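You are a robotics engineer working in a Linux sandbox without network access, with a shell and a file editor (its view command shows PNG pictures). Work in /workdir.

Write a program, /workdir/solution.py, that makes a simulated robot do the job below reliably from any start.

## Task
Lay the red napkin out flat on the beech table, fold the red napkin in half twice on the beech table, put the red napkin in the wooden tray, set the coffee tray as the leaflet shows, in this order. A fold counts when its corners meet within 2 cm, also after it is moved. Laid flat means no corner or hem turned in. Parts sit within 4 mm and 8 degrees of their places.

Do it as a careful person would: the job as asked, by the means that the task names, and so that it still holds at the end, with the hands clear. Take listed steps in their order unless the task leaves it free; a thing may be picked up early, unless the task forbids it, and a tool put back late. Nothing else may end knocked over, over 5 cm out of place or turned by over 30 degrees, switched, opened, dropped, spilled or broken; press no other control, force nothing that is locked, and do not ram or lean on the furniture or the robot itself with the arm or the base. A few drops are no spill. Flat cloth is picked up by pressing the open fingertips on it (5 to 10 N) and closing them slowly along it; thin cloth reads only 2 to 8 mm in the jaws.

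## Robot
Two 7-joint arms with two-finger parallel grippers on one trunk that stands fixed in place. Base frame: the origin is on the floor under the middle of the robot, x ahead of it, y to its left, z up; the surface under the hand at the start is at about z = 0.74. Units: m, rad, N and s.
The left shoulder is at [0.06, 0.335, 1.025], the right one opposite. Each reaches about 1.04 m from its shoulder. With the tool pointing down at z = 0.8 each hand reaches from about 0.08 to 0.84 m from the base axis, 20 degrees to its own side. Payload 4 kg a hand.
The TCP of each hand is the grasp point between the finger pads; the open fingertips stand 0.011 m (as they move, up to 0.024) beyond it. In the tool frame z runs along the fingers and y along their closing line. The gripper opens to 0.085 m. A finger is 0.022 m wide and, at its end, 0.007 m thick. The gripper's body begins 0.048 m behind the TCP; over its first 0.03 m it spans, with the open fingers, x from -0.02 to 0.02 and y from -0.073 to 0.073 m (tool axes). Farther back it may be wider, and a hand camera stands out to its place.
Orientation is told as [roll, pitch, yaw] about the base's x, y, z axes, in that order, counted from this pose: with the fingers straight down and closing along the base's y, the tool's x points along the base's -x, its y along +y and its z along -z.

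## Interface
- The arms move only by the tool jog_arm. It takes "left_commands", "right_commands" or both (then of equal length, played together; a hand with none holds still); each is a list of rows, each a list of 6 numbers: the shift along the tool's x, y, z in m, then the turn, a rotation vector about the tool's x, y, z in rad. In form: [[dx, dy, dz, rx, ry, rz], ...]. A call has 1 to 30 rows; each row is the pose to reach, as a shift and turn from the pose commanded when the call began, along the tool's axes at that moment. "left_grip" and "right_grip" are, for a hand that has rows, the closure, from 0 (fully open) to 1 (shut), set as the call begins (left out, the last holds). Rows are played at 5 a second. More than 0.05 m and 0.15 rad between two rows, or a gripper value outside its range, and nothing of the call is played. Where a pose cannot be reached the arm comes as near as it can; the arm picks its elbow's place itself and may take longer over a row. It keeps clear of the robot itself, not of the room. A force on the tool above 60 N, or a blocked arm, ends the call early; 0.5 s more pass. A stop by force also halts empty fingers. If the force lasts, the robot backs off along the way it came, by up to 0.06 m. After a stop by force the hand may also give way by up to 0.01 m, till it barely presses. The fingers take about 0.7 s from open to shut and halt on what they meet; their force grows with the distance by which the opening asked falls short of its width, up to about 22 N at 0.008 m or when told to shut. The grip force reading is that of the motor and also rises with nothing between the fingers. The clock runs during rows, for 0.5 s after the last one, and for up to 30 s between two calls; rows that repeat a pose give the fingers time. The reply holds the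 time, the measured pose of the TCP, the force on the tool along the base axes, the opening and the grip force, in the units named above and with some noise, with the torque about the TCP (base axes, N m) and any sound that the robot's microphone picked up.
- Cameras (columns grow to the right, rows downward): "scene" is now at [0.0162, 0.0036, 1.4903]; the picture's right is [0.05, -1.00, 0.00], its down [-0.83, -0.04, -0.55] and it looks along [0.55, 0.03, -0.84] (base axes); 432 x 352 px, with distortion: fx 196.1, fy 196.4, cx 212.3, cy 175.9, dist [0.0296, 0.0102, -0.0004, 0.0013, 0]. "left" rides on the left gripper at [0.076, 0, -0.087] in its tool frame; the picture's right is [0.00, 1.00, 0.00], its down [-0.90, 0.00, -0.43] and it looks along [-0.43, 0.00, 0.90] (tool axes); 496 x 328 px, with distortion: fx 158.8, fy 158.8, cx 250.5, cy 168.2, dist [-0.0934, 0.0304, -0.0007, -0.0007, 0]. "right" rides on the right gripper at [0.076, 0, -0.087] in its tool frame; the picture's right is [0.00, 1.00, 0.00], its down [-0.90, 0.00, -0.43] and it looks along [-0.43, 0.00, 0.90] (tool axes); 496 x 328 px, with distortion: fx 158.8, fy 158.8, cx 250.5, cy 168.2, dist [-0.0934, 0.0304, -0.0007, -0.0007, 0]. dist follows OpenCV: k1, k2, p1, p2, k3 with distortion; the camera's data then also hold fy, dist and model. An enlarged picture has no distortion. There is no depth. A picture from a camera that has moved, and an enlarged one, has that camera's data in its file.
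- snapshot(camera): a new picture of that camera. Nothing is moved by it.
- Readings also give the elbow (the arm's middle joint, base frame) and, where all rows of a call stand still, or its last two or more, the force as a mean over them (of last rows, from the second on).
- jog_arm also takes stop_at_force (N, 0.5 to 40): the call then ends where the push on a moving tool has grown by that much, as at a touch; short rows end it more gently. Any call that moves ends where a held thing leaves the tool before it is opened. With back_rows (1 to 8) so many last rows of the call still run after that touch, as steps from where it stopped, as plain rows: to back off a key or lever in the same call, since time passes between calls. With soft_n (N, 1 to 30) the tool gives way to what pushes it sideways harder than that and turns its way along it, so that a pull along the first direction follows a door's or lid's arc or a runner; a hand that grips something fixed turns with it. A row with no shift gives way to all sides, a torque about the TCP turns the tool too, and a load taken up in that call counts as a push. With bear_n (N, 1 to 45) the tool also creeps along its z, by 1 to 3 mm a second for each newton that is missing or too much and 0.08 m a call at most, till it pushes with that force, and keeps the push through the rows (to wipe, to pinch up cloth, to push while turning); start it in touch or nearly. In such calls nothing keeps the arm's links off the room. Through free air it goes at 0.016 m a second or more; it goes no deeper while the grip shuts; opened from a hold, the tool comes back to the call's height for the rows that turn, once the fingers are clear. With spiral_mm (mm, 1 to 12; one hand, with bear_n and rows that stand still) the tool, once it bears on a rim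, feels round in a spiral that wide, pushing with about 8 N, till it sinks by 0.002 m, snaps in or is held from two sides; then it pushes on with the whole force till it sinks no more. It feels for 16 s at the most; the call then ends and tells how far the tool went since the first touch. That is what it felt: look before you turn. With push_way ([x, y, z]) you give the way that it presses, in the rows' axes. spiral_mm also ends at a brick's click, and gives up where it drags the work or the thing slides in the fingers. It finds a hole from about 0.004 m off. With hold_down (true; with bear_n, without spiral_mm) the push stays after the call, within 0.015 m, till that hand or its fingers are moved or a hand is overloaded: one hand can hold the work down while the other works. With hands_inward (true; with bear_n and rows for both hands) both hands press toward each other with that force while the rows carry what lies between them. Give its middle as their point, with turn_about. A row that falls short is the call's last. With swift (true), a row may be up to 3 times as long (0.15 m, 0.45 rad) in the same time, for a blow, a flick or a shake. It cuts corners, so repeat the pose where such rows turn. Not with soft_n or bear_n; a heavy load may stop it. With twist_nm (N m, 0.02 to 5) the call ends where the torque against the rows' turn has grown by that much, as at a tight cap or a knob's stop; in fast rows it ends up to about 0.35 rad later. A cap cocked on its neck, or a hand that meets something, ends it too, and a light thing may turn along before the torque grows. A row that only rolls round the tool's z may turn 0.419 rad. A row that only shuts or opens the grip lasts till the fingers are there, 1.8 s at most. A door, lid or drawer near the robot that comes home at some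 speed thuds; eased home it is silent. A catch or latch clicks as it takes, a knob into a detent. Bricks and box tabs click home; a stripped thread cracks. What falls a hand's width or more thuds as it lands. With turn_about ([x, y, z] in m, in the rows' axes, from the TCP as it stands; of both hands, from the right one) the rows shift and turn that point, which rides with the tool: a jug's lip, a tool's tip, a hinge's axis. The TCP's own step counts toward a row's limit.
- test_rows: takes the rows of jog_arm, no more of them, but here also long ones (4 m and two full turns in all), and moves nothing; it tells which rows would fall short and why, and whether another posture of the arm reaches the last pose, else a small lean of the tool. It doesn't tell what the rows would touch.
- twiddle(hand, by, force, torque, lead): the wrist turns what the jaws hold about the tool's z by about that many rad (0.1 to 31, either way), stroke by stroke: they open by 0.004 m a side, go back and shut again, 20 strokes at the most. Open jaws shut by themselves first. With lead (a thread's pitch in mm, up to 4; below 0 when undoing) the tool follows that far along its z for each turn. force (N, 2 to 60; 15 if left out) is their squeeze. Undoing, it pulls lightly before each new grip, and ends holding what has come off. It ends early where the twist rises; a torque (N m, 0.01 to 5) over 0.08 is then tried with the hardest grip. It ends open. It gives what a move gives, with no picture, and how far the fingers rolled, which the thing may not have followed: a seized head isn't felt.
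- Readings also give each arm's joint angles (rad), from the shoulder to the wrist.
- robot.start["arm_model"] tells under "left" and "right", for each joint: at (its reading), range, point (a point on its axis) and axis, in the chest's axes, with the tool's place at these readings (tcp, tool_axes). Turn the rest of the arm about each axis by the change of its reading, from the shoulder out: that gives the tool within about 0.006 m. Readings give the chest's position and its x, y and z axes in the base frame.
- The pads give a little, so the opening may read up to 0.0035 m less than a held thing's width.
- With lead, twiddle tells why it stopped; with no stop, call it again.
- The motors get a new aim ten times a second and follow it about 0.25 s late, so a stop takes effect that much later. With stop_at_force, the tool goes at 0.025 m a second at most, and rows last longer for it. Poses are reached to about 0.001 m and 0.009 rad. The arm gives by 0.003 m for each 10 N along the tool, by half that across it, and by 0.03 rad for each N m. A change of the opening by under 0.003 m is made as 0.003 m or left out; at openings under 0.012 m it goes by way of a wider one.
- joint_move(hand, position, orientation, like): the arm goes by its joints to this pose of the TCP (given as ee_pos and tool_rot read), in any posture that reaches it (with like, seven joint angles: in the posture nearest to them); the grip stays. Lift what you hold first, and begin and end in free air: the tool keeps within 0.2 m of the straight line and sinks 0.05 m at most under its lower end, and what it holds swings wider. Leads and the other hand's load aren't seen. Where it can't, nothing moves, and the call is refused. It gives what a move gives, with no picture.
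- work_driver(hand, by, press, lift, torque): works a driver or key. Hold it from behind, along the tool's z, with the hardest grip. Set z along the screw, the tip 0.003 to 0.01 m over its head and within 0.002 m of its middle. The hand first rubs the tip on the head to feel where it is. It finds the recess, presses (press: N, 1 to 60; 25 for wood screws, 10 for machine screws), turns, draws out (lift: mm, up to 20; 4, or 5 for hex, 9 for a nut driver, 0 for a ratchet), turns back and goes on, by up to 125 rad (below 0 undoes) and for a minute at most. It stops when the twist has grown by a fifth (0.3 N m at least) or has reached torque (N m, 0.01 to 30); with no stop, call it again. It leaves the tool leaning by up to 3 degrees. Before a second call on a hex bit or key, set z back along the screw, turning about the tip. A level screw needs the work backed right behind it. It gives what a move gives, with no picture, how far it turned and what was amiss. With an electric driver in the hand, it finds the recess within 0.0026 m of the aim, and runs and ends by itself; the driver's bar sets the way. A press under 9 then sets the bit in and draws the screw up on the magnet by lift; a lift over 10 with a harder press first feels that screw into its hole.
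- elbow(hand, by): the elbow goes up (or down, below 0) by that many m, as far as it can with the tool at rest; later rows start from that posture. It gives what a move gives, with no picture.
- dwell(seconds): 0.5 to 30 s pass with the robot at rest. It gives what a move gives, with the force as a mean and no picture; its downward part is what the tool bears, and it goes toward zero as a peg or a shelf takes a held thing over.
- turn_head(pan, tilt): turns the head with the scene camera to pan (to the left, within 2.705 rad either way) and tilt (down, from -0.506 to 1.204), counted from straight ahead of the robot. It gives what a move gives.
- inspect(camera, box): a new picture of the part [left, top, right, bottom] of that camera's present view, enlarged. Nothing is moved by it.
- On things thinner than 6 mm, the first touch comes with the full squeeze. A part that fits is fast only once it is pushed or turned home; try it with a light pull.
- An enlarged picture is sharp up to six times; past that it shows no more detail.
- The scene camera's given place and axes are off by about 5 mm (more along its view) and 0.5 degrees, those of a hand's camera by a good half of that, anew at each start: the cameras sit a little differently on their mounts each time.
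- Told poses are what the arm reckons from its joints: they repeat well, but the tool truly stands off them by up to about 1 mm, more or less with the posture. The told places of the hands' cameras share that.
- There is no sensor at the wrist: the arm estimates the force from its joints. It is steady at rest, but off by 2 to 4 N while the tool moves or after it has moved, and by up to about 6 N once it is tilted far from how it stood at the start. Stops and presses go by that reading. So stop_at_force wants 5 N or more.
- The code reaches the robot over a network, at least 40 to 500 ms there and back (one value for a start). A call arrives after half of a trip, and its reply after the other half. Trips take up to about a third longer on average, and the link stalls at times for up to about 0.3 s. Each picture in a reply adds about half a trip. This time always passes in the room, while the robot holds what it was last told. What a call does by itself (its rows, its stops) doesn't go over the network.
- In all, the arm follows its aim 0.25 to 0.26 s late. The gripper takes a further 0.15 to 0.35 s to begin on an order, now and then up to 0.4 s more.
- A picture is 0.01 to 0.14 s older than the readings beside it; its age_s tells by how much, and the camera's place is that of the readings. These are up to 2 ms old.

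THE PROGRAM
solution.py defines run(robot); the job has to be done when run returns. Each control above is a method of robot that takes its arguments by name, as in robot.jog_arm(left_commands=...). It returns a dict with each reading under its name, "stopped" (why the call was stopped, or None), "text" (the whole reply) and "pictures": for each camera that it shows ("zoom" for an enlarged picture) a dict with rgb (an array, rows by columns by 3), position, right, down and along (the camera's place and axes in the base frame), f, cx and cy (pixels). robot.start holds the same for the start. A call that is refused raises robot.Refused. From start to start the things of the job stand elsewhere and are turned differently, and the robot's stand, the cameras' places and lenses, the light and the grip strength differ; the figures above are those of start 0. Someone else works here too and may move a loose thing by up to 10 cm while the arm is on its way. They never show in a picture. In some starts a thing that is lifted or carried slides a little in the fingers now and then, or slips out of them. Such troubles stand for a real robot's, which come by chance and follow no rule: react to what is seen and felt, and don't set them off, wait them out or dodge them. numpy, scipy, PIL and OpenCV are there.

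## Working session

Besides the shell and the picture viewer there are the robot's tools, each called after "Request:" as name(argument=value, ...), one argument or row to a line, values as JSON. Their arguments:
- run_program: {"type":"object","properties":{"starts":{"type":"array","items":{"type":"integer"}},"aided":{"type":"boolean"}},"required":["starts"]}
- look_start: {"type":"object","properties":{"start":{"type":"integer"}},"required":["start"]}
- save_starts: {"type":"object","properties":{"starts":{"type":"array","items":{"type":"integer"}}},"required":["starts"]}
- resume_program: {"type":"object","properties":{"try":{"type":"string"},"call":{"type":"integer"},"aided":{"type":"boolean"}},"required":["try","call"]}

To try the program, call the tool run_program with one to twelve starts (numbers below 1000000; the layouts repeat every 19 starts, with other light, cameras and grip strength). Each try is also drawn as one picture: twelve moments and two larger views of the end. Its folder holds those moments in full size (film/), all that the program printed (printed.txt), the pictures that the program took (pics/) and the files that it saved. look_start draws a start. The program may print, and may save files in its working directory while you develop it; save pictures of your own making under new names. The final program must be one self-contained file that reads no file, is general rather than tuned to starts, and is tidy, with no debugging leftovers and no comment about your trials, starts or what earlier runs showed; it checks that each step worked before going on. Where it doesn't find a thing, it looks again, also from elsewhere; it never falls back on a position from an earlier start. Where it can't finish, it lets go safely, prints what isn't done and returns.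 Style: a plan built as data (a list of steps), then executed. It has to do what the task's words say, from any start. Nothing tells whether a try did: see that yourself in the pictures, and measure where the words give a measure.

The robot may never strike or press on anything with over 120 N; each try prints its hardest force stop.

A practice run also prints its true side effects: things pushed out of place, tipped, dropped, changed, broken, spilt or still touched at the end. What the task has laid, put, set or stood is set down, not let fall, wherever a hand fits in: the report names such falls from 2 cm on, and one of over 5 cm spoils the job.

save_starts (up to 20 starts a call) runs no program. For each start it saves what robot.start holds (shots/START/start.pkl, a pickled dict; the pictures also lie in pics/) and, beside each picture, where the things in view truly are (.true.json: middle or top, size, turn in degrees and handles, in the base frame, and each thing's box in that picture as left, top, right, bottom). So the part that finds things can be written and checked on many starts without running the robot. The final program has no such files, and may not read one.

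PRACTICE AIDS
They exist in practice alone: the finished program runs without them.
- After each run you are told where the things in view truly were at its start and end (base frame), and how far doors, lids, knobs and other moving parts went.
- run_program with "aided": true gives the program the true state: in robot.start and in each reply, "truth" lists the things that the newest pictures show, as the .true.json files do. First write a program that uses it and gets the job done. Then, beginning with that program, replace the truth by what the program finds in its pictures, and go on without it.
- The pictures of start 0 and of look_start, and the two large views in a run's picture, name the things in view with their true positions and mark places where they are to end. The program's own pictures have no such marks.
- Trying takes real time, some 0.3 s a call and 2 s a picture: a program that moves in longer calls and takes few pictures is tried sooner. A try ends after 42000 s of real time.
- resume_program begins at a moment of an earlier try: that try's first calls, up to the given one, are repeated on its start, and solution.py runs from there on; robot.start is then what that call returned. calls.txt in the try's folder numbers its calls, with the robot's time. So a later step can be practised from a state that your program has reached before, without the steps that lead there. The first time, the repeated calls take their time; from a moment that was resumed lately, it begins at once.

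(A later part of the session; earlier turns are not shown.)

```bash
cd /workdir; cat src/50_partvis.py
```

```text
# ---------------------------------------------------------------- seeing the coffee things

FLOOR_Z = 0.744          # of the copper tray and of the crockery tray


def ramp(value, low, high):
    return np.clip((value - low) / (high - low), 0, 1)


def ring_of_points(radius, z, count):
    """Points round a level circle about the origin, and the circle's direction at each."""
    angles = np.linspace(0, 2 * np.pi, count, endpoint=False)
    return at_height(radius * unit(angles).T, z), at_height(unit(angles + np.pi / 2).T, 0.0)


def line_of_points(first, last, count=8):
    return np.linspace(first, last, count), np.tile(direction(np.subtract(last, first)), (count, 1))


def joined(curves):
    return tuple(np.concatenate(part) for part in zip(*curves))


class View:
    """A picture prepared for matching: which way its edges run, whatever their contrast, and its tints."""

    def __init__(self, picture, blur=1.0):
        self.picture = picture
        image = cv2.GaussianBlur(np.log(picture.rgb.astype(np.float32) + 20), (0, 0), blur)
        down, right = np.gradient(image, axis=(0, 1))
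        xx, yy, xy = (cv2.GaussianBlur((a * b).sum(axis=2), (0, 0), blur)
                      for a, b in ((right, right), (down, down), (right, down)))
        strength = 0.7 * (xx + yy) + 0.5 * cv2.GaussianBlur(xx + yy, (0, 0), 2.5 * blur) + (0.008 / blur) ** 2
        self.edges = (np.dstack([yy - xx, -2 * xy]) / strength[..., None]).astype(np.float32)
        rgb = cv2.GaussianBlur(picture.rgb.astype(np.float32), (0, 0), 0.7) + 4
        red, yellow = np.log(rgb[..., 0] / rgb[..., 1]), np.log(rgb[..., 1] / rgb[..., 2])
        self.tints = {"white": ramp(np.abs(red) + np.abs(yellow), 0.42, 0.26) * ramp(rgb[..., 1], 50, 90),
                      "pink": ramp(np.abs(yellow), 0.25, 0.12) * ramp(red, -0.2, -0.08),
                      "brass": ramp(yellow, 0.45, 0.7) * ramp(red, 0.05, 0.2),
                      "lemon": ramp(yellow, 0.2, 0.45) * ramp(np.abs(red), 0.2, 0.12)}

    def edge_support(self, points, tangents):
        """For each point, up to about 1 if an edge runs through it along its tangent."""
        pixels = self.picture.project(points)
        x, y = np.moveaxis(self.picture.project(points + 0.001 * tangents) - pixels, -1, 0)
        edges = sample(self.edges, pixels)
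        agreement = (edges[..., 0] * (x * x - y * y) + edges[..., 1] * 2 * x * y) / (x * x + y * y + 1e-9)
        return agreement * self.picture.holds(pixels)

    def blank(self, points):
        """Forget the edges of something known that lies within these points."""
        hull = cv2.convexHull(np.round(self.picture.project(points)).astype(np.int32))
        cv2.fillConvexPoly(self.edges, hull, (0, 0))

    def tint(self, name, points):
        pixels = self.picture.project(points)
        return sample(self.tints[name], pixels) * self.picture.holds(pixels)


class Shape:
    """A round part, measured from the middle of its foot."""

    def __init__(self, radius, height, circles, tints=(), wall=None, marks=(), mark_tint=None, period=None, least=0.6):
        self.radius, self.height, self.wall, self.period, self.least = radius, height, wall, period, least
        self.circles = joined(ring_of_points(r, z, count) for r, z, count in circles)
        self.tints = [(name, ring_of_points(r, z, 10)[0]) for name, r, z in tints]
        self.marks = joined(line_of_points(*mark) for mark in marks)
        self.mark_tint = mark_tint

    def side_lines(self, eyes):
        """The wall's two outlines as seen from these places."""
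        (r0, z0), (r1, z1) = self.wall
        heights = np.linspace(z0, z1, 8)
        radii = np.interp(heights, (z0, z1), (r0, r1))
        radius_at_eye = r0 + (r1 - r0) * (eyes[:, 2] - z0) / (z1 - z0)
        aside = np.arccos(np.clip(radius_at_eye / (length(eyes[:, :2]) + 1e-6), -1, 1))
        curves = []
        for sense in (1, -1):
            outward = unit(np.arctan2(eyes[:, 1], eyes[:, 0]) + sense * aside).T[:, None]
            points = at_height(outward * radii[:, None], heights)
            curves.append((points, np.broadcast_to((points[:, -1:] - points[:, :1]) / (z1 - z0), points.shape)))
        return curves

    def match(self, feet, axes, views):
        """How well the pictures bear out each of these poses: by outline, weighed down where the tints differ."""
        total = 0
        for view in views:
            curves = [tuple(np.broadcast_to(part, (len(feet), *part.shape)) for part in self.circles)]
            if self.wall:
                curves += self.side_lines(((view.picture.position - feet)[:, None] @ axes)[:, 0])
            points, tangents = (np.concatenate(part, axis=1) @ np.swapaxes(axes, -1, -2) for part in zip(*curves))
            score = view.edge_support(feet[:, None] + points, tangents).mean(axis=1)
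            for name, probes in self.tints:
                share = view.tint(name, feet[:, None] + probes @ np.swapaxes(axes, -1, -2)).mean(axis=1)
                score = score * ramp(share, -0.1, 0.5)
            total = total + score / len(views)
        return total


SWEET = [(0.0095 * x, 0.0095 * y, 0.016) for x, y in ((1, 1), (-1, 1), (-1, -1), (1, -1), (1, 1))]
SHAPES = {
    "saucer": Shape(0.046, 0.020, [(0.0458, 0.0195, 40), (0.0444, 0.0198, 30), (0.0432, 0.019, 30), (0.020, 0.008, 16)],
                    [("white", 0.032, 0.011), ("white", 0.010, 0.006)]),
    "cup": Shape(0.0285, 0.055, [(0.0285, 0.055, 40), (0.026, 0.055, 30)], [("white", 0.018, 0.055)],
                 marks=[((0.033, y, 0.046), (0.042, y, 0.044)) for y in (0.003, -0.003)],
                 mark_tint=("white", (0.034, 0, 0.046), (0.043, 0, 0.044)), period=2 * np.pi),
    "tumbler": Shape(0.025, 0.072, [(0.024, 0.071, 40), (0.021, 0.001, 20)], wall=((0.0215, 0.008), (0.0245, 0.066)),
                     least=0.42),
    "dish": Shape(0.027, 0.027, [(0.0269, 0.027, 32), (0.0247, 0.027, 24)],
                  [("brass", 0.022, 0.026), ("pink", 0.005, 0.016)],
                  marks=list(zip(SWEET, SWEET[1:])), period=np.pi / 2),
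    "lid": Shape(0.0275, 0.046, [(0.027, 0.0066, 40), (0.0064, 0.040, 12)],
                 [("brass", 0.020, 0.018), ("brass", 0.010, 0.026)]),
    "bottle": Shape(0.015, 0.080, [(0.015, 0.052, 24), (0.0076, 0.0775, 24)], [("lemon", 0.012, 0.056)],
                    wall=((0.015, 0.012), (0.015, 0.048)),
                    marks=[((-0.007, -0.0155, z), (0.007, -0.0155, z)) for z in (0.027, 0.033)],
                    mark_tint=("white", (-0.007, -0.0155, 0.030), (0.007, -0.0155, 0.030)), period=2 * np.pi),
}


class Part:
    """Where one of the coffee things is: the middle of its foot, and its axes as a matrix's columns."""

    def __init__(self, name, foot, axes, score=0.0):
        self.name, self.shape = name, SHAPES[name]
        self.foot, self.axes, self.score = np.array(foot, float), axes, score

    @property
    def turn(self):
        return heading(self.axes[:, 0])

    @property
    def tilt(self):
        return float(np.arccos(min(self.axes[2, 2], 1.0)))

    def place(self, local):
        return self.foot + np.asarray(local) @ self.axes.T

    def bounds(self, margin):
        """Points that a picture has to hold to show the part with this margin."""
        return self.place(np.concatenate([ring_of_points(self.shape.radius + margin, z, 12)[0]
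                                          for z in (0.0, self.shape.height)]))

    def best_of(self, twists, views, pivot=None):
        """The part after the best matching of these shifts and turns about the pivot, or about its top."""
        turns = Rotation.from_rotvec(twists[:, 3:]).as_matrix()
        pivot = self.place((0, 0, 0.9 * self.shape.height)) if pivot is None else pivot
        feet, axes = pivot + twists[:, :3] + turns @ (self.foot - pivot), turns @ self.axes
        scores = self.shape.match(feet, axes, views)
        best = np.argmax(scores)
        return Part(self.name, feet[best], axes[best], float(scores[best]))

    def fitted(self, views, reach, free=2):
        """The pose near this one that matches best. Its first so many of x, y, z and two tilts may change."""
        scale = np.array([1, 1, 1, 25, 25, 0]) * np.eye(6)
        part = self.best_of(lattice(scale[:2] * 0.001, round(reach / 0.001)), views)
        for step in (0.001, 0.0005, 0.00025):
            for _ in range(12):
                before, part = part.score, part.best_of(lattice(scale[:free] * step, 1), views)
                if part.score < before + 1e-4:
                    break
        return part

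    def with_marks_found(self, views):
        """The part turned about its axis to where its marks show best, if they show at all."""
        shape = self.shape
        angles = np.radians(np.arange(-180, 180)) * shape.period / (2 * np.pi)
        axes = self.axes @ Rotation.from_rotvec(angles[:, None] * [0, 0, 1]).as_matrix()
        points, tangents = (part @ np.swapaxes(axes, -1, -2) for part in shape.marks)
        total = 0
        for view in views:
            scores = view.edge_support(self.foot + points, tangents).mean(axis=1)
            if shape.mark_tint:
                name, first, last = shape.mark_tint
                probes = self.foot + line_of_points(first, last)[0] @ np.swapaxes(axes, -1, -2)
                scores = scores * ramp(view.tint(name, probes).mean(axis=1), 0, 0.5)
            total = total + ndimage.gaussian_filter1d(scores, 2, mode="wrap")
        self.mark_score = float(total.max())
        return Part(self.name, self.foot, axes[np.argmax(total)], self.score) if total.max() > 0.25 else self


def lattice(moves, reach):
    """All sums of the moves, each taken from -reach to reach times."""
    counts = np.array(list(itertools.product(range(-reach, reach + 1), repeat=len(moves))))
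    return counts @ moves


def upright(turn):
    return Rotation.from_rotvec((0, 0, turn)).as_matrix()


def parts_in(view, feet, names):
    """Those of these parts that stand at any of these places. The plainest are found first and then left out."""
    found = {}
    for name in sorted(names, key=("saucer", "dish", "cup", "lid", "bottle", "tumbler").index):
        scores = SHAPES[name].match(feet, np.eye(3)[None], [view])
        part = Part(name, feet[np.argmax(scores)], np.eye(3)).fitted([view], 0.002)
        if part.score > SHAPES[name].least:
            found[name] = part
            view.blank(part.bounds(0.002))
    return found


# For each part that stands on the copper tray: the middle of its ring, in the tray's axes, and the inner radius.
RINGS = {"saucer": ((-0.064, 0.0), 0.027), "tumbler": ((0.042, 0.036), 0.022),
         "dish": ((0.086, -0.024), 0.021), "bottle": ((0.016, -0.044), 0.016)}
TRAY_RIM = joined(line_of_points((sense * x0, sense * y0, FLOOR_Z), (sense * x1, sense * y1, FLOOR_Z), 9)
                  for sense in (1, -1) for inset in (0.001, 0.005)
                  for x0, y0, x1, y1 in ((-0.09, 0.075 - inset, 0.09, 0.075 - inset),
                                         (0.125 - inset, -0.04, 0.125 - inset, 0.04)))


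def ring_in(picture, xy, radius, reach):
    """The middle of the ring near this place, found by its dark inner wall, or None."""
    step, margin = 0.0005, radius + 0.004
    view = TopView(picture, xy - margin - reach, xy + margin + reach, step, FLOOR_Z)
    dark = cv2.morphologyEx(np.log(view.rgb[..., :2].sum(axis=2)), cv2.MORPH_BLACKHAT, np.ones((9, 9), np.uint8))
    half = int(margin / step)
    off = np.hypot(*np.mgrid[-half:half + 1, -half:half + 1]) * step - radius
    line, beside = (np.exp(-(off / width) ** 2) for width in (0.0008, 0.002))
    kernel = (line / line.sum() - beside / beside.sum()).astype(np.float32)
    response = cv2.matchTemplate(dark / (dark + 0.05) * view.seen, kernel, cv2.TM_CCORR)
    _, score, _, pixel = cv2.minMaxLoc(cv2.resize(response, None, fx=4, fy=4, interpolation=cv2.INTER_CUBIC))
    return view.place((np.array(pixel) + 0.5) / 4 - 0.5 + half) if score > 0.085 else None


def tray_in(view, tray, reach):
    """The pose within this reach of the copper tray's known one at which its rim shows best, and how well."""
    best = np.array([*tray.centre, tray.yaw])
    for step, count in ((0.004, round(reach / 0.004)), (0.002, 2), (0.0007, 2)):
        shifts = lattice(np.eye(2) * step, count)
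        options = []
        for yaw in best[2] + 10 * step * np.arange(-min(count, 8), min(count, 8) + 1):
            points, tangents = (part @ upright(yaw).T for part in TRAY_RIM)
            scores = view.edge_support(at_height(best[:2] + shifts, 0.0)[:, None] + points, tangents).mean(axis=1)
            options.append((scores.max(), *(best[:2] + shifts[np.argmax(scores)]), yaw))
        score, *best = max(options)
    return Box(best[:2], best[2], tray.size), score
```

```bash
cd /workdir; cat src/55_coffee.py
```

```text
# ---------------------------------------------------------------- finding the coffee things

PART_TRAYS = ("crockery tray", "coffee tray")
SEATS = {"cup": ("saucer", 0.005), "lid": ("dish", 0.023)}   # what these stand on, and how high above its foot

# Upright cylinders that cover each part: how far along the part's x, the radius and the height.
HULLS = {"saucer": [(0, 0.046, 0.020)], "cup": [(0, 0.0285, 0.055), (0.037, 0.009, 0.050)],
         "tumbler": [(0, 0.025, 0.072)], "dish": [(0, 0.027, 0.027)],
         "lid": [(0, 0.0275, 0.018), (0, 0.018, 0.028), (0, 0.007, 0.046)],
         "bottle": [(0, 0.015, 0.060), (0, 0.008, 0.080)]}


def hand_points(gap):
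    """Points on the outside of the fingers, the hand's body and its camera, in the tool's axes."""
    finger = ((0, 0), (0.008, 0), (0.008, 0.015), (0.011, 0.03), (0.022, 0.04), (0.031, 0.05), (0.033, 0.075))
    return np.array([(x, sense * (gap / 2 + out), fingertip(gap) - back)
                     for out, back in finger for sense in (1, -1) for x in (-0.012, 0, 0.012)]
                    + [(x, y, -0.065) for x in (-0.03, 0.03, 0.065, 0.10) for y in (-0.025, 0, 0.025)]
                    + [(x, y, z) for x in (-0.045, 0.045) for y in (-0.045, 0.045) for z in (-0.12, -0.2)])


def cylinders(parts):
    """Rows of x, y, top and radius."""
    return [(*part.place((along, 0, height)), radius) for part in parts for along, radius, height in HULLS[part.name]]


def obstacles(job, name):
    return cylinders(part for part in job.parts.values() if part.name != name)


def strain(job, tool, outline, posts):
    """How ill a pose suits the right arm: not at all if it is within reach and the outline clears these cylinders."""
    reach = wrist_reach("right", tool)
    points = tool[:3] + outline @ axes_of(tool).T
    xy, z = points[:, :2], points[:, 2]
    things = job.room.things
    room = np.min([things["leaflet"].outside_by(xy) + 0.3 * (z - TABLE_Z) - 0.01]
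                  + [np.maximum(np.abs(things[tray].outside_by(xy)), z - FLOOR_Z) for tray in PART_TRAYS]
                  + [np.maximum(length(xy - (x, y)) - radius, z - top) for x, y, top, radius in posts])
    beyond = max(WRIST_NEAREST + 0.005 - reach, reach - 0.68, 0.28 - length(wrist_of(tool)[:2]), 0)
    return (beyond / 0.015) ** 2 + (max(0.015 - room, 0) / 0.012) ** 2 + 3 * (not yaw_allowed("right", tool))


def stand_over(job, xy, z):
    """Hold the right hand's camera nearly over this place, at a yaw that suits the arm."""
    rig = job.rig
    now = rig.aim["right"]

    def cost(tool):
        near_leaflet = job.room.things["leaflet"].outside_by(np.array([tool[:2], camera_place(tool)])).min()
        return (50 * max(wrist_reach("right", tool) - 0.66, 0) + 3 * (not yaw_allowed("right", tool))
                + 30 * max(0.03 - near_leaflet, 0) + 0.1 * abs(tool[5] - now[5]))

    tool = min((pose(xy + 0.05 * unit(yaw), z, yaw) for yaw in np.radians(np.arange(-300, 1, 30))), key=cost)
    rig.dash({"right": [shifted(now, max(0.90 - now[2], 0)), leaned_into_reach("right", tool)]}, {"right": FULL_GAP})


def floor_under(job, name, xy):
    """The height of a part's foot if it stands here."""
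    base, rise = SEATS.get(name, (None, 0))
    if base in job.parts and length(job.parts[base].foot[:2] - xy) < 0.015:
        return job.parts[base].foot[2] + rise
    on_tray = min(job.room.things[tray].outside_by(xy) for tray in PART_TRAYS) < 0.005
    return FLOOR_Z if on_tray else TABLE_Z


def look_over(job, xy):
    """Note where the parts that are not yet set stand about this place. Returns those that show."""
    stand_over(job, xy, 0.98)
    view = View(job.rig.snapshot("right"), 0.8)
    for name in job.parts_set:
        view.blank(job.parts[name].bounds(0.002))
    feet = at_height(xy + lattice(np.eye(2) * 0.003, 60), FLOOR_Z)
    found = parts_in(view, feet, set(SHAPES) - set(job.parts_set))
    for name, part in found.items():
        part.axes = upright(job.parts[name].turn if name in job.parts else job.room.things["crockery tray"].yaw)
    job.parts.update(found)
    return found


def close_view(job, part, margin=0.015):
    return View(job.rig.enlarge("right", part.bounds(margin)), 1.2)


def look_closely(job, rough):
    """The part's exact pose, from two pictures taken near where it is thought to be, or None."""
    rig, name = job.rig, rough.name
    stand_over(job, rough.foot[:2], 0.91)
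    views = [close_view(job, rough, 0.025)]
    rig.dash({"right": shifted(rig.aim["right"], xy=-0.07 * unit(rig.aim["right"][5]))})
    views.append(close_view(job, rough, 0.025))
    foot = at_height(rough.foot[:2], floor_under(job, name, rough.foot[:2]))
    part = Part(name, foot, upright(rough.turn)).fitted(views, 0.012)
    leaning = part.fitted(views, 0.001, free=5)
    if leaning.tilt > np.radians(5) and leaning.score > part.score + 0.03:
        part = leaning
    if part.score < part.shape.least:
        return None
    if part.shape.period:
        part = part.with_marks_found(views)
    job.parts[name] = part
    return part


def find_part(job, name):
    """Look for a part on the crockery tray, then where it was last, then all round."""
    crockery, tray = (job.room.things[tray].centre for tray in PART_TRAYS)
    last = [job.parts[name].foot[:2]] if name in job.parts else []
    around = [centre + (0, aside) for centre in (crockery, tray) for aside in (0.18, -0.18)]
    for xy in (crockery, *last, tray, crockery + (0.12, 0), *around):
        found = look_over(job, xy)
        part = look_closely(job, found[name]) if name in found else None
        if part:
            return part
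    raise StepFailed(f"the {name} is not to be seen")


def track_coffee_tray(job):
    """Bring the copper tray's place up to date if its rim shows elsewhere. Tells whether it shows at all."""
    things = job.room.things
    tray, score = tray_in(View(job.rig.snapshot("right"), 0.8), things["coffee tray"], 0.11)
    if score > 0.55 and length(tray.corners() - things["coffee tray"].corners()).max() > 0.012:
        things["coffee tray"] = tray
    return score > 0.55


def rings_in(picture, tray):
    """The rings that show, each as its place on the tray and its pixel."""
    found = [(local, ring_in(picture, tray.place(local), radius, 0.014)) for local, radius in RINGS.values()]
    return [(local, picture.project(at_height(xy, FLOOR_Z))) for local, xy in found if xy is not None]


def gauge_camera(job):
    """See the copper tray's rings from three sides. That tells where the tray is and how the right camera sits."""
    rig, things = job.rig, job.room.things
    for _ in range(3):
        sightings = []
        for yaw in (-np.pi / 2, -np.pi, -0.3):
            rig.dash({"right": pose(things["coffee tray"].centre + 0.04 * unit(yaw), 0.93, yaw)})
            track_coffee_tray(job)
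            tray = things["coffee tray"]
            picture = rig.enlarge("right", at_height(tray.corners(), FLOOR_Z))
            if len(rings_in(picture, tray)) < 3 <= len(rings_in(picture, Box(tray.centre, tray.yaw + np.pi, tray.size))):
                tray.yaw += np.pi
            sightings += [(picture, *ring) for ring in rings_in(picture, tray)]

        def misfit(guess):
            box = Box(guess[:2], guess[2], tray.size)
            off = [picture.corrected(guess[3:]).project(at_height(box.place(local), FLOOR_Z)) - pixel
                   for picture, local, pixel in sightings]
            return np.concatenate([np.ravel(off) / 0.4, guess[3:6] / 0.003, guess[6:] / 0.005])

        if len(sightings) >= 9:
            fit = least_squares(misfit, [*tray.centre, tray.yaw, *np.zeros(6)], x_scale=0.001)
            if fit.fun[:-6].std() < 2:
                things["coffee tray"] = Box(fit.x[:2], fit.x[2], tray.size)
                rig.camera_error["right"] = fit.x[3:]
                return
    raise StepFailed("the rings on the coffee tray are not to be seen")


# ---------------------------------------------------------------- setting the coffee tray

# For each part: its width in the jaws, the opening to come with, the radius and the height of the point to take it
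# by, how far the tool leans outward there, and into how many ways to grip it a full turn is divided.
HOLDS = {"saucer": (0.003, 0.014, 0.0456, 0.0203, 0.68, 48), "cup": (0.057, 0.073, 0.0, 0.040, 0.0, 48),
         "tumbler": (0.048, 0.064, 0.0, 0.055, 0.0, 10), "dish": (0.054, 0.067, 0.0, 0.022, 0.0, 48),
         "lid": (0.0124, 0.030, 0.0, 0.040, 0.0, 24), "bottle": (0.030, 0.042, 0.0, 0.047, 0.0, 48)}
FINGER_OVERLAP = 0.010   # how far the fingertips go past that point


class Grip:
    """A way to hold a part: the tool's pose in the part's own axes."""

    def __init__(self, name, yaw, pitch):
        self.width, self.opening, radius, height, lean, _ = HOLDS[name]
        self.yaw, self.pitch = yaw, pitch
        straight = axes_of(pose((0, 0), 0, yaw, roll=-lean))
        self.axes = straight @ Rotation.from_rotvec((0, pitch, 0)).as_matrix()
        self.position = (at_height(radius * unit(yaw + np.pi / 2), height)
                         + (FINGER_OVERLAP - fingertip(self.width)) * self.axes[:, 2])
        self.way_out = -straight[:, 2] * (SHAPES[name].height - height + FINGER_OVERLAP + 0.015)

    def tool(self, part, clear=False):
        """The tool's pose on the part, or just clear of it."""
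        tool = pose_from(part.place(self.position + clear * self.way_out), part.axes @ self.axes, 0.0)
        middle = middle_yaw("right", wrist_of(tool))
        tool[5] = middle + wrap(tool[5] - middle)
        return tool

    def held(self, name, tool):
        """The part's pose while the tool holds it."""
        axes = axes_of(tool) @ self.axes.T
        return Part(name, tool[:3] - axes @ self.position, axes)

    def holds(self, gap):
        return gap > max(self.width - 0.008, 0.001)


def place_of(job, name):
    """The pose that the leaflet gives a part."""
    tray = job.room.things["coffee tray"]
    if name in SEATS:
        base, rise = SEATS[name]
        return Part(name, job.parts[base].place((0, 0, rise)), upright(tray.yaw))
    return Part(name, at_height(tray.place(RINGS[name][0]), FLOOR_Z), upright(tray.yaw))


def choose_grip(job, part, goal):
    """The grip that suits both places best, and how much a plain round part is to be turned from its old lie."""
    _, opening, _, _, lean, ways = HOLDS[part.name]
    yaws, outline = 2 * np.pi * np.arange(ways) / ways, hand_points(opening)
    twists = wrap(yaws[None, :] - yaws[:, None])
    posts = {where: obstacles(job, part.name) + cylinders([where])[1:] * (part.name == "cup") for where in (part, goal)}
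    options = []
    for pitch in [0.0] if lean else np.linspace(-0.3, 0.3, 7):
        grips = [Grip(part.name, yaw, pitch) for yaw in yaws]
        here, there = (np.array([strain(job, grip.tool(where), outline, posts[where]) for grip in grips])
                       for where in (part, goal))
        costs = here[:, None] + there + (100 if part.shape.period else 1) * np.abs(twists) + 0.5 * abs(pitch)
        costs += 0.02 * np.abs([grip.tool(part)[5] + 1.0 for grip in grips])[:, None]
        first, last = np.unravel_index(np.argmin(costs), costs.shape)
        options.append((costs[first, last], grips[first], twists[first, last]))
    return min(options, key=lambda option: option[0])[1:]


def pick_up(job, part, grip):
    """Close the jaws on the part, if it is still there. Tells whether they hold it."""
    rig, clear = job.rig, grip.tool(part, clear=True)
    rig.dash({"right": shifted(clear, max(0.90 - clear[2], 0.0))}, {"right": grip.opening})
    rig.move({"right": clear}, speed=0.15, rest=1)
    seen = part.fitted([close_view(job, part)], 0.008)
    if seen.score < 0.6 * part.shape.least or length(seen.foot - part.foot) > 0.004:
        return False
    if rig.move({"right": grip.tool(part)}, speed=0.025, rest=1, stop_at_force=8):
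        rig.stay(["right"], gap=max(grip.width - 0.012, 0.0), rows=3)
        if grip.holds(rig.gap("right")) and rig.gap("right") < grip.width + 0.006:
            return True
        rig.stay(["right"], gap=grip.opening)
    rig.move({"right": clear}, speed=0.08)
    return False


def carry(job, part, grip, places):
    """Carry the part over these tool places, as low as is safe. Tells whether it is still held."""
    rig, start, posts = job.rig, job.rig.aim["right"], obstacles(job, part.name)
    load = Part(part.name, (0, 0, 0), np.eye(3)).bounds(0.016 if part.name == "cup" else 0.0)
    outline = np.concatenate([hand_points(grip.width), (load - grip.position) @ grip.axes])

    def route(z):
        return [shifted(tool, z - tool[2]) for tool in (start, *places)]

    def worst(z):
        return max(strain(job, tool, outline, posts)
                   for first, last in itertools.pairwise(route(z)) for tool in np.linspace(first, last, 12))

    lowest = max(tool[2] for tool in places) + 0.03
    height = min(lowest + np.arange(0, 0.1, 0.01), key=lambda z: worst(z) + z)
    rig.move({"right": route(height)[:1]}, speed=0.08)
    if grip.holds(rig.gap("right")):
        rig.move({"right": route(height)[1:2]}, speed=0.15, spin=0.6, rest=1)
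    job.parts[part.name] = grip.held(part.name, rig.aim["right"])
    return grip.holds(rig.gap("right"))


def sight_place(job, name):
    """Look at the ring or the part that this part is to stand on. Tells whether it is where it was thought."""
    rig, tray, goal = job.rig, job.room.things["coffee tray"], place_of(job, name)
    if name in SEATS:
        base = job.parts[SEATS[name][0]]
        seen = base.fitted([close_view(job, base)], 0.010)
        xy = seen.foot[:2] if seen.score > 0.6 * base.shape.least else None
    else:
        xy = ring_in(rig.enlarge("right", goal.bounds(0.015)), goal.foot[:2], RINGS[name][1], 0.014)
    if xy is None:
        return False
    shift = xy - goal.foot[:2]
    if length(shift) > 0.002:
        tray.centre += shift
        for other in job.parts_set:
            job.parts[other].foot[:2] += shift
    return True


def put_down(job, part, grip, twist):
    """Carry the part to its place, stand it there and let go."""
    rig = job.rig

    def goal():
        place = place_of(job, part.name)
        return Part(part.name, place.foot, place.axes @ upright(twist))

    for _ in range(3):
        tool = grip.tool(goal())
        if not carry(job, part, grip, [shifted(tool, xy=0.055 * unit(tool[5])), tool]):
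            return
        if sight_place(job, part.name):
            break
        rig.move({"right": shifted(rig.aim["right"], 0.06)}, speed=0.12, rest=1)
        track_coffee_tray(job)
    tool = grip.tool(goal())
    rig.move({"right": [shifted(tool, rig.aim["right"][2] - tool[2]), shifted(tool, 0.022)]}, speed=0.12, rest=1)
    if rig.move({"right": shifted(tool, 0.005)}, speed=0.025, stop_at_force=6):
        rig.move({"right": shifted(tool, -0.001)}, speed=0.008, rest=1, stop_at_force=6)
    job.parts[part.name] = grip.held(part.name, rig.aim["right"])
    rig.stay(["right"], gap=grip.opening, rows=2)
    clear = grip.tool(job.parts[part.name], clear=True)
    if not rig.move({"right": clear}, speed=0.06):
        rig.move({"right": clear}, speed=0.06)


def sits_at(part, goal, slack=1.0):
    """Whether a part stands at its place, with room to spare for the camera's error."""
    turn = wrap(part.turn - goal.turn, part.shape.period) if part.shape.period else 0.0
    return (length(part.foot - goal.foot) < 0.0025 * slack and abs(turn) < np.radians(5) * slack
            and part.tilt < np.radians(5) * slack)


def set_part(job, name):
    """Bring one part to its place on the coffee tray, and see that it stands there."""
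    job.park_left_hand()
    part = None
    for attempt in range(6):
        part = part or find_part(job, name)
        grip, twist = choose_grip(job, part, place_of(job, name))
        if pick_up(job, part, grip):
            put_down(job, part, grip, twist)
        part = look_closely(job, job.parts[name])
        if part and sits_at(part, place_of(job, name), 1.0 + 0.12 * attempt):
            job.parts_set.append(name)
            return
    raise StepFailed(f"the {name} would not stand at its place")
```

```bash
cd /workdir; for f in dev/mk.sh dev/wrap.py dev/wrapc.py dev/draw.py dev/ec.py dev/e3.py dev/e5.py dev/e8body.py dev/t.py; do echo "#### $f"; cat $f; done
```

```text
#### dev/mk.sh
#!/bin/bash
# mk.sh experiment.py
cd /workdir; cat src/[1-8]*.py dev/wrap.py dev/wrapc.py dev/draw.py "$1" > solution.py; python3 -m py_compile solution.py && python3 -m pyflakes solution.py 2>/dev/null | grep -v redefinition | head
#### dev/wrap.py


# ================================================================ development harness
import time as _time, pickle as _pickle, traceback as _tb
_LOG=open('log.txt','a')
def log(*a): print(' '.join(map(str,a)).replace(', ',',').replace('-0.0,','0,').replace('0.0,','0,').replace('[0.','[.').replace(',0.',',.').replace('-0.','-.'),file=_LOG,flush=True)
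def r3(v,n=3): return np.round(np.asarray(v,float),n).tolist()
TRUTH={}
class Spy:
    def __init__(s,robot):
        s.r=robot; s.Refused=robot.Refused; s.n=0; s.start=robot.start; s.note(s.start)
        if 'left_ee_pos' not in s.start: s.start=s.dwell(seconds=0.5)
    def note(s,o):
        for t in (o.get('truth') or []): TRUTH[t['name']]=t
    def __getattr__(s,name):
        f=getattr(s.r,name)
        def call(**k):
            t=_time.time(); o=f(**k); s.n+=1; s.note(o)
            if name in('snapshot','inspect'): log('#%d'%s.n,name,k.get('camera')); return o
            hs=[h for h in HANDS if h+'_commands' in k or k.get('hand')==h]
            opts={a:b for a,b in k.items() if not a.endswith('commands') and a not in('like',)}
            log('#%d'%s.n,name[:4],len(k.get(hs[0]+'_commands',[])) if hs else '',{a:(round(b,2) if isinstance(b,float) else b) for a,b in opts.items()},'t',o.get('time'),o.get('stopped') or '',
                *['%s %s %s F%s gap %s q%s'%(h[0].upper(),r3(o[h+'_ee_pos']),r3(o[h+'_tool_rot'],2),r3(o[h+'_contact_force'],0),o[h+'_finger_gap'],r3(o[h+'_joint angles'],1)) for h in hs if h+'_ee_pos' in o])
            ex=[l for l in o['text'].split('\n') if l and not l.startswith(('left_','right_','time','chest','head','left joints','right joints'))]
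            if ex: log('    ',ex)
            return o
        return call
def ip(p): return tuple(int(round(float(v))) for v in p)
_PIC=[0]; _LAST={}
def save_cloth(c,tag,pinches=()):
    n=TRUTH.get('red napkin'); o=draw_cloth(c,n and n['own_corners'],'%s %s'%(tag,n['lies_open'] if n else ''))
    for p in pinches: cv2.line(o,ip(c.view.pixel(p.edge)),ip(c.view.pixel(p.spot)),(0,255,0),3)
    cv2.imwrite('top_%s.png'%tag,o)
_look=look_at_napkin
def look_at_napkin(job):
    c=_look(job); _PIC[0]+=1; _LAST['tag']='%02d'%_PIC[0]; n=TRUTH.get('red napkin') or {}
    log('LOOK',_LAST['tag'],'call',job.rig.robot.n,'t',job.rig.reply['time'],'area %.3f hem %.2f'%(c.area/0.09,c.hem.mean()),'corners',[(r3(k.xy),round(k.score,2),k.parity) for k in c.corners],'TRUE',n.get('lies_open'),n.get('top_z'),n.get('own_corners'))
    save_cloth(c,_LAST['tag']); _LAST['cloth']=c; return c
_take=take
def take(job,pinches,yaws,*a,**k):
    log('TAKE',{h:(p.kind,r3(p.spot),round(np.degrees(heading(p.inward))),round(np.degrees(yaws[h]))) for h,p in pinches.items()})
    if 'cloth' in _LAST: save_cloth(_LAST['cloth'],_LAST['tag'],pinches.values())
    o=_take(job,pinches,yaws,*a,**k)
    log('TOOK',o and {h:r3(p.spot-pinches[h].spot) for h,p in o.items()}); return o
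#### dev/wrapc.py

# ---- coffee logging
FULL={'saucer':'coffee saucer','cup':'guest cup','tumbler':'small water tumbler','dish':'brass sweet dish','lid':'domed dish lid','bottle':'lemon cologne bottle'}
def true_foot(k):
    t=TRUTH.get(FULL[k])
    if not t: return None
    y=np.radians(t['yaw']); return np.r_[t['centre'][:2]-0.010*unit(y)*(k=="cup"),t['foot_top_z'][0]],y,t['tilt']
def vs_truth(p):
    t=true_foot(p.name); o='%s sc%.2f tilt%.0f'%(p.name,p.score,np.degrees(p.tilt))
    if t is None: return o+' at %s turn %.0f'%(r3(p.foot,4),np.degrees(p.turn))
    return o+' err%s turn%+.0f Ttilt%s'%(r3(1000*(p.foot-t[0]),1),np.degrees(wrap(p.turn-t[1])),t[2])
def true_tray():
    t=TRUTH.get('copper coffee tray'); return t and Box(t['centre'][:2],np.radians(t['yaw']),(0.25,0.15))
_QUIET=[0]
def _wrap(name,after):
    f=globals()[name]
    def g(*a,**k):
        o=f(*a,**k); after(o,*a); return o
    globals()[name]=g
_fitted=Part.fitted
def fitted(self,views,reach,free=2):
    o=_fitted(self,views,reach,free)
    if reach!=0.002: log('  fit',len(views),free,vs_truth(o))
    return o
Part.fitted=fitted
_marks=Part.with_marks_found
def marks(self,views):
    o=_marks(self,views); log('  marks %.2f'%getattr(self,'mark_score',-1),vs_truth(o)); return o
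Part.with_marks_found=marks
_wrap('look_over',lambda o,job,xy: log('OVER',r3(xy),[vs_truth(p) for p in o.values()]))
_wrap('look_closely',lambda o,job,r: log('CLOSE',r.name,o and vs_truth(o),o and 'goal off %s'%r3(1000*(o.foot-place_of(job,r.name).foot),1)))
_wrap('choose_grip',lambda o,job,p,g: log('GRIP',p.name,'yaw',round(np.degrees(o[0].yaw)),'pitch',r3(o[0].pitch),'twist',r3(o[1])))
_wrap('pick_up',lambda o,job,p,g: log('PICK',p.name,o,job.rig.gap('right')))
def _tray(job):
    b=job.room.things['coffee tray']; t=true_tray(); return t and (r3(1000*(b.centre-t.centre),1),round(np.degrees(b.yaw-t.yaw),1))
_wrap('gauge_camera',lambda o,job: log('GAUGE',r3(1000*job.rig.camera_error['right'],1),_tray(job)))
_wrap('track_coffee_tray',lambda o,job: log('TRACK',o,_tray(job)))
_wrap('ring_in',lambda o,P,xy,r,reach: log('  ring',r,None if o is None else r3(1000*(o-xy),1)))
def _sight(o,job,name):
    p=job.parts[name]; log('SIGHT',name,o,_tray(job)); 
    if IN_HAND:
        v=close_view(job,p); log('  inhand expected',vs_truth(p),'score there %.2f'%p.shape.match(p.foot[None],p.axes[None],[v])[0]); p.fitted([v],0.003,5)
_wrap('sight_place',_sight)
IN_HAND=True
def verdict():
    t=true_tray()
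    for k in FULL:
        f=true_foot(k)
        if f and t:
            ring=RINGS[SEATS.get(k,(k,))[0]][0]
            print(k,r3(1000*(t.local(f[0][:2])-ring),1),f[0][2],round(np.degrees(wrap(f[1]-t.yaw))),f[2],end='; ')
#### dev/draw.py
def ip(p): return tuple(int(round(float(v))) for v in p)
def draw_cloth(c,truth=None,label=''):
    v=c.view; o=np.clip(v.rgb[...,::-1]-4,0,255).astype(np.uint8).copy()
    if c.found:
        px=v.pixel(c.outline); n=len(px)
        cv2.polylines(o,[px.round().astype(np.int32)],True,(60,60,60),1)
        for a,m in c.hem_runs():
            if m>25: cv2.polylines(o,[(px-v.pixel(c.outline+c.normal*0.003)+px)[(a+np.arange(m))%n].round().astype(np.int32)],False,(255,80,0),2)
        for k in c.corners:
            cv2.circle(o,ip(v.pixel(k.xy)),9,(255,0,255) if k.parity else (0,255,255),2); cv2.putText(o,'%d'%(100*k.score),ip(v.pixel(k.xy-k.inward*0.025)+[-8,4]),0,0.45,(0,0,0),1)
    if truth is not None:
        for i,q in enumerate(truth): cv2.putText(o,str(i),ip(v.pixel(np.array(q[:2]))+[-5,5]),0,0.55,(0,150,0),2)
    cv2.putText(o,label,(2,14),0,0.55,(0,0,0),2)
    return o
#### dev/ec.py
SPREADS=5
def run(robot):
    job=Job(Spy(robot))
    try:
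        survey(job); job.park_left_hand(); gauge_camera(job)
        for name in ("saucer","cup","tumbler","dish","lid","bottle"):
            log('=====',name); set_part(job,name)
    except StepFailed as e: print(e); log(e)
    except Exception: log(_tb.format_exc()); print(_tb.format_exc()[-300:])
    stand_over(job,job.room.things['coffee tray'].centre,0.98); job.rig.snapshot('right'); verdict()
#### dev/e3.py
SPREADS=5
def run(robot):
    job=Job(Spy(robot))
    try:
        survey(job); log('ROOM',job.room.front,job.room.left,{n:(r3(b.centre),round(np.degrees(b.yaw))) for n,b in job.room.things.items()},job.rig.offset['scene'])
        make_room(job); log('SIDES',job.room.free_sides())
        flatten(job); print('flat')
    except StepFailed as e:
        print(e); look_at_napkin(job)
    except Exception: log(_tb.format_exc()); print(_tb.format_exc()[-300:])
#### dev/e5.py
SPREADS=5
def corners_true():
    return np.array(TRUTH['red napkin']['own_corners'])[:,:2]
def close_up(job,hands,tag,r=0.06):
    rig=job.rig
    for h in hands:
        P=rig.snapshot(h); cv2.imwrite('top_%s%s.png'%(tag,h[0]),P.rgb[...,::-1])
    log('TRUE',tag,TRUTH['red napkin']['own_corners'],TRUTH['red napkin']['top_z'])
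def side_view(job,tag):
    rig=job.rig; c=np.array(TRUTH['red napkin']['centre'])
    P=rig.enlarge('scene',c+0.19*np.array([(1,1,0),(1,-1,0),(-1,1,0),(-1,-1,0)])); cv2.imwrite('top_%ss.png'%tag,P.rgb[...,::-1])
    log('TRUE',tag,TRUTH['red napkin']['own_corners'],TRUTH['red napkin']['top_z'])
def pinch_at(job,spots,yaws,g,tag,force=7):
    rig=job.rig
    rig.dash({h:[leaned_pinch(h,spots[h],0.95,yaws[h]),leaned_pinch(h,spots[h],0.87,yaws[h])] for h in spots},dict.fromkeys(spots,g))
    close_up(job,spots,tag+'h')
    rig.move({h:leaned_pinch(h,spots[h],TABLE_Z+fingertip(g)+0.006,yaws[h]) for h in spots},speed=0.15)
    rig.stay(spots,rows=4,bear_n=force)
    rig.stay(spots,gap=0.0,rows=4,bear_n=force)
def tipped(xy,z,yaw,way,lean):
    """pose whose closed fingertips are at xy,z"""
    t=pose(xy,z,yaw,0,-lean*np.sign(unit(yaw+np.pi/2)@way)); t[:3]-=0.0245*axes_of(t)[:,2]; return t
def release(job,hands,way,tag):
    rig=job.rig
    rig.stay(hands,gap=0.018,rows=2)
    rig.move({h:[shifted(rig.aim[h],0.0,way*0.03),shifted(rig.aim[h],0.07,way*0.045)] for h in hands},speed=0.1)
    close_up(job,hands,tag+'r')
def folds(job):
    rig=job.rig
    job.room=room=Room(rig.snapshot('scene')); look_at_napkin(job); X=np.array([1.0,0]); F=0.205 if room.front<0.23 else 0.255
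    log('front',room.front)
    C=corners_true(); u=direction(C[3]-C[0]); v=direction(C[2]-C[3]); spot=C[0]+0.014*u+0.014*v
    rig.dash({'right':[pose(spot,0.95,0),pose(spot,0.80,0)]},{'right':0.0})
    rig.move({'right':pose(spot,0.768,0)},speed=0.12); rig.stay(['right'],rows=3,bear_n=4)
    rig.move({'right':shifted(rig.aim['right'],xy=-u*0.024-v*0.012)},speed=0.04,bear_n=4,rest=1)
    rig.move({'right':shifted(rig.aim['right'],0.06)},speed=0.15)
    look_at_napkin(job)
    # fold 1
    C=corners_true(); L=(C[1]+C[2])/2; R=(C[0]+C[3])/2; line=direction(L-R)
    spots={'left':L-0.016*line,'right':R+0.016*line}; yaws={'left':heading(line),'right':heading(line)-np.pi}
    span=length(spots['left']-spots['right']); mid=(L+R)/2
    pinch_at(job,spots,yaws,0.04,'A')
    def both(x,y,z,lean=0.0,turn=1.0):
        a=heading(line)+turn*(np.pi/2-heading(line))
        return {h:tipped(np.array([x,y])+SIDE[h]*unit(a)*span/2,z,a-(np.pi if h=='right' else 0),X,lean) for h in HANDS}
    def go(ws,**k): return rig.move({h:[w[h] for w in ws] for h in ws[0]},**k)
    go([both(*mid,0.92,0,0)],speed=0.15,rest=2); side_view(job,'A1')
    go([both(F-0.03,0.03,0.92,0.5),both(F-0.03,0.03,0.81,0.5),both(F+0.06,0.03,0.77,0.5),both(F+0.21,0.03,0.751,0.5)],speed=0.15,rest=1)
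    close_up(job,HANDS,'A2'); release(job,HANDS,X,'A'); look_at_napkin(job); side_view(job,'A3')
    # fold 2
    C=corners_true(); L=(C[1]+C[2])/2; R=(C[0]+C[3])/2; line=direction(L-R); w=turned(line,-np.pi/2)
    spot=(L+R)/2+w*0.072; yaw=heading(w)
    pinch_at(job,{'left':spot},{'left':yaw},0.045,'B')
    rig.move({'left':tipped(spot,0.93,yaw,X,0)},speed=0.15,rest=2); side_view(job,'B1')
    go([{'left':tipped(np.array(p[:2]),p[2],np.pi/2,X,0.5)} for p in ((F-0.03,0.03,0.93),(F-0.03,0.03,0.81),(F+0.06,0.03,0.775),(F+0.21,0.03,0.752))],speed=0.15,rest=1)
    close_up(job,['left'],'B2'); release(job,['left'],X,'B'); look_at_napkin(job); side_view(job,'B3')
    # carry
    C=corners_true(); spot=np.array([F+0.21+0.02-0.015,0.03]); tray=np.array(TRUTH['wooden tray']['centre'][:2]); ty=wrap(np.radians(TRUTH['wooden tray']['yaw']),np.pi/2); way=unit(ty)
    pinch_at(job,{'left':spot},{'left':np.pi/2},0.045,'C')
    rig.move({'left':[tipped(spot+(-0.03,0),0.84,np.pi/2,X,0),tipped(spot+(-0.08,0),0.94,np.pi/2,X,0)]},speed=0.15,rest=2); side_view(job,'C1')
    go([{'left':tipped(tray+way*s,z,ty+np.pi/2,way,l)} for s,z,l in ((-0.15,0.95,0.5),(-0.15,0.89,0.5),(-0.08,0.82,0.5),(0.0,0.785,0.5),(0.06,0.758,0.3))],speed=0.15,rest=1)
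    close_up(job,['left'],'C2')
    rig.stay(['left'],gap=0.018,rows=2); rig.move({'left':[shifted(rig.aim['left'],0.005,way*0.02),shifted(rig.aim['left'],0.1,way*0.04)]},speed=0.1)
    close_up(job,['left'],'C3'); job.park(-0.3,0.1); rig.snapshot('scene'); side_view(job,'C4')
def keep(job,name,P):
    _pickle.dump((P.__dict__,dict(TRUTH),job.rig.measured('right')),open('pic_%s.pkl'%name,'wb'))
def coffee_views(job):
    rig=job.rig; survey(job); room=job.room
    T=room.things['coffee tray']; K=room.things['crockery tray']; box=lambda c,r,z:[(c[0]+a*r,c[1]+b*r,z) for a in(1,-1) for b in(1,-1)]
    rig.dash({'left':pose((0.42,0.35),1.05,np.pi/2)})
    for tag,B,views in (('T',T,((0.0,0.06,0.92),(-np.pi/2,0.04,0.92),(-np.pi,0.04,0.92))),('K',K,((-np.pi,0.04,0.98),(0.0,0.04,0.98)))):
        for i,(yaw,d,z) in enumerate(views):
            rig.dash({'right':leaned_into_reach('right',pose(B.centre+d*unit(yaw),z,yaw))})
            keep(job,'%s%d'%(tag,i),rig.snapshot('right')); keep(job,'%s%dz'%(tag,i),rig.enlarge('right',at_height(Box(B.centre,B.yaw,B.size+0.04).corners(),0.76)))
    for n in ('coffee saucer','small water tumbler','brass sweet dish','lemon cologne bottle','guest cup','domed dish lid'):
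        c=TRUTH[n]['centre']; rig.dash({'right':pose(np.array(c[:2])+(0.0,0),0.88,0.0)}); rig.snapshot('right')
        keep(job,n.split()[-1],rig.enlarge('right',box(c,0.05,0.745)+box(c,0.04,c[2]*2-0.744)))
    rig.dash({'right':pose(K.centre+(0,0.1),0.95,-np.pi/2)})
    rig.dash({'right':pose(K.centre+(-0.02,0.19),0.83,-np.pi/2,-0.7)}); keep(job,'side',rig.snapshot('right'))
    for n in ('coffee saucer','brass sweet dish','domed dish lid'):
        c=TRUTH[n]['centre']; keep(job,'side_'+n.split()[-1],rig.enlarge('right',box(c,0.05,0.745)+box(c,0.04,0.8)))
    rig.dash({'right':pose(K.centre+(0,0.1),0.95,-np.pi/2)})
def run(robot):
    job=Job(Spy(robot)); log('START',_time.time())
    try:
        (folds if job.rig.reply['time']>20 else coffee_views)(job)
    except Exception: log(_tb.format_exc()); print(_tb.format_exc()[-300:])
    log('END',_time.time())
#### dev/e8body.py
SPREADS=5
def corners_true():
    return np.array(TRUTH['red napkin']['own_corners'])[:,:2]
def close_up(job,hands,tag,r=0.06):
    rig=job.rig
    for h in hands:
        P=rig.snapshot(h); cv2.imwrite('top_%s%s.png'%(tag,h[0]),P.rgb[...,::-1])
    log('TRUE',tag,TRUTH['red napkin']['own_corners'],TRUTH['red napkin']['top_z'])
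def side_view(job,tag):
    rig=job.rig; c=np.array(TRUTH['red napkin']['centre'])
    P=rig.enlarge('scene',c+0.19*np.array([(1,1,0),(1,-1,0),(-1,1,0),(-1,-1,0)])); cv2.imwrite('top_%ss.png'%tag,P.rgb[...,::-1])
    log('TRUE',tag,TRUTH['red napkin']['own_corners'],TRUTH['red napkin']['top_z'])
def pinch_at(job,spots,yaws,g,tag,force=7):
    rig=job.rig
    rig.dash({h:[leaned_pinch(h,spots[h],0.95,yaws[h]),leaned_pinch(h,spots[h],0.87,yaws[h])] for h in spots},dict.fromkeys(spots,g))
    close_up(job,spots,tag+'h')
    rig.move({h:leaned_pinch(h,spots[h],TABLE_Z+fingertip(g)+0.006,yaws[h]) for h in spots},speed=0.15)
    rig.stay(spots,rows=4,bear_n=force)
    rig.stay(spots,gap=0.0,rows=4,bear_n=force)

def tipped(xy,z,yaw,way,lean,pitch=0.0):
    t=pose(xy,z,yaw,pitch,-lean*np.sign(unit(yaw+np.pi/2)@way)); t[:3]-=0.0245*axes_of(t)[:,2]; return t
def release(job,hands,way,tag):
    rig=job.rig
    rig.stay(hands,gap=0.02,rows=2)
    rig.move({h:[shifted(rig.aim[h],0.0,way*0.045),shifted(rig.aim[h],0.07,way*0.06)] for h in hands},speed=0.1)

def zoom(job,h,tag,r=0.045):
    rig=job.rig; rig.snapshot(h); t=rig.aim[h]; p=t[:3]+0.0245*axes_of(t)[:,2]; p[2]=max(p[2]-0.02,0.742)
    P=rig.enlarge(h,p+r*np.array([(1,1,0),(1,-1,0),(-1,1,0),(-1,-1,0)])); cv2.imwrite('top_%s%s.png'%(tag,h[0]),P.rgb[...,::-1])
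    log('TRUE',tag,TRUTH['red napkin']['own_corners'],TRUTH['red napkin']['top_z'])
def go(job,ws,**k):
    rig=job.rig
    if not rig.move({h:[w[h] for w in ws] for h in ws[0]},**k): rig.move(ws[-1],**k)
def spread_of(): C=corners_true(); return max(length(a-b) for a in C for b in C)
def fold2(job):
    rig=job.rig; Y=np.array([0,1.0])
    C=corners_true(); L=(C[1]+C[2])/2; R=(C[0]+C[3])/2; line=direction(L-R); w=turned(line,-np.pi/2); yaw=heading(w)
    hem=(L+R)/2; crease=hem+0.148*w; g=G; P=PITCH; ys={'right':yaw,'left':yaw+np.pi}; spots={'right':hem+INSET*w,'left':crease-0.015*w}
    rig.dash({h:[tipped(spots[h]+SIDE[h]*0.02*w,0.88,ys[h],Y,0,P),tipped(spots[h],0.78,ys[h],Y,0,P)] for h in HANDS},dict.fromkeys(HANDS,g))
    go(job,[{h:tipped(spots[h],0.742-0.0245+fingertip(g),ys[h],Y,0,P) for h in HANDS}],speed=0.1)
    rig.stay(HANDS,rows=4,bear_n=FORCE); rig.stay(HANDS,gap=0.0,rows=4,bear_n=FORCE); zoom(job,'right','E2')
    def two(s,z,lean): return {h:tipped(spots[h]+s*line,z,ys[h],Y,lean,P) for h in HANDS}
    H=0.93-g/2; go(job,[two(0,H,0)],speed=0.15,rest=1); zoom(job,'right','E3',0.07)
    if 0.0016<rig.gap('right')<0.0026: return None
    go(job,[two(-0.17,H,0.4)],speed=0.15,rest=3)
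    go(job,[two(-0.15,H-0.028,0.4),two(-0.04,H-0.068,0.4),two(0.02,0.79,0.4),two(0.055,0.755,0.4)],speed=0.12,rest=1)
    zoom(job,'right','E35',0.1); release(job,HANDS,line,'E'); return spots,line,w
def carry(job,spots,line,w):
    rig=job.rig; cloth=look_at_napkin(job); side_view(job,'E4')
    edge=(spots['left']+spots['right'])/2; edge=edge+line*(((cloth.outline-edge)@line)[np.abs((cloth.outline-edge)@w)<0.03].max()+0.006); log('edge',r3(edge))
    yaw=heading(w); g=0.06 if SCRAPE else 0.085; spot=edge-(0.051-g/2 if SCRAPE else 0.0735)*line
    rig.dash({'left':[pose(spot,0.95,yaw),pose(spot,0.82,yaw)]},{'left':g}); zoom(job,'left','C0',0.09)
    rig.move({'left':tipped(spot,0.746-0.0245+fingertip(g),yaw,line,0.09*SCRAPE)},speed=0.12); rig.stay(['left'],rows=4,bear_n=7 if SCRAPE else 10)
    for k in range(4*SCRAPE):
        g-=0.015; rig.move({'left':shifted(rig.aim['left'],xy=-0.0075*line)},{'left':max(g,0)},speed=0.02,bear_n=7)
        if k==1: zoom(job,'left','C1')
    if not SCRAPE: rig.stay(['left'],gap=0.0,rows=4,bear_n=10)
    zoom(job,'left','C2'); at=rig.aim['left'][:2].copy()
    tray=np.array(TRUTH['wooden tray']['centre'][:2]); ty=wrap(np.radians(TRUTH['wooden tray']['yaw']),np.pi/2); way=unit(ty+np.pi/2)
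    if SCRAPE:
        go(job,[{'left':tipped(at-0.03*line,0.82,yaw,line,0)},{'left':tipped(at-0.06*line,0.89,yaw,line,0)}],speed=0.15,rest=2); side_view(job,'C3')
        go(job,[{'left':tipped(tray+way*s,z,ty,way,l)} for s,z,l in ((-0.16,0.89,0),(-0.15,0.85,0),(-0.08,0.815,0),(-0.02,0.785,0),(0.03,0.752,0))],speed=0.12,rest=1)
        rig.stay(['left'],rows=2,bear_n=4); log('x'); zoom(job,'left','C35',0.1)
        for k in range(3): rig.move({'left':shifted(rig.aim['left'],xy=0.009*way)},{'left':0.018*(k+1)},speed=0.025,bear_n=4)
    else:
        go(job,[{'left':tipped(at,0.85,yaw,line,0)}],speed=0.15,rest=2); side_view(job,'C3')
        go(job,[{'left':tipped(tray,z,ty,way,0)} for z in (0.85,0.752)],speed=0.12,rest=1); zoom(job,'left','C35',0.1)
        rig.stay(['left'],rows=2,bear_n=10); rig.stay(['left'],gap=0.085,rows=6,bear_n=10)
    rig.move({'left':shifted(rig.aim['left'],0.1)},speed=0.12)
    close_up(job,['left'],'C4'); job.park(-0.3,0.1); side_view(job,'C5')
def run(robot):
    job=Job(Spy(robot)); log('START',_time.time())
    try:
        job.room=Room(job.rig.snapshot('scene')); o=fold2(job)
        if o: carry(job,*o)
    except Exception: log(_tb.format_exc()); print(_tb.format_exc()[-300:])
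    log('END',_time.time())
#### dev/t.py
import sys,json,glob,pickle,os,importlib.util,time
import numpy as np,cv2
def build(*parts):
    ns={}
    exec(compile(''.join(open(f).read() for f in sorted(glob.glob('/workdir/src/*.py'))),'sol','exec'),ns); return ns
globals().update(build())
def loadpic(path):
    p=json.load(open(path[:-4]+'.json')); p['rgb']=cv2.imread(path)[:,:,::-1].copy(); return Picture(p)
def grid(ims,cols,out='/tmp/m0.png',scale=1):
    H=max(i.shape[0] for i in ims);W=max(i.shape[1] for i in ims); rows=(len(ims)+cols-1)//cols
    M=np.zeros((rows*H,cols*W,3),np.uint8)
    for k,i in enumerate(ims):
        r,c=divmod(k,cols); M[r*H:r*H+i.shape[0],c*W:c*W+i.shape[1]]=i
    if scale!=1: M=cv2.resize(M,None,fx=scale,fy=scale,interpolation=cv2.INTER_AREA)
    cv2.imwrite(out,M)
exec(open('/workdir/dev/draw.py').read())
def picmap(d):
    """log call number -> picture file"""
    ns=[int(l.split()[0][1:]) for l in open(d+'/log.txt') if l.startswith('#') and l.split()[1] in('snapshot','inspect')]
    fs=[f for f in sorted(glob.glob(d+'/pics/*.png')) if not f.split('/')[-1].startswith('000')]
    return dict(zip(ns,fs[-len(ns):] if len(fs)>len(ns) else fs))
```

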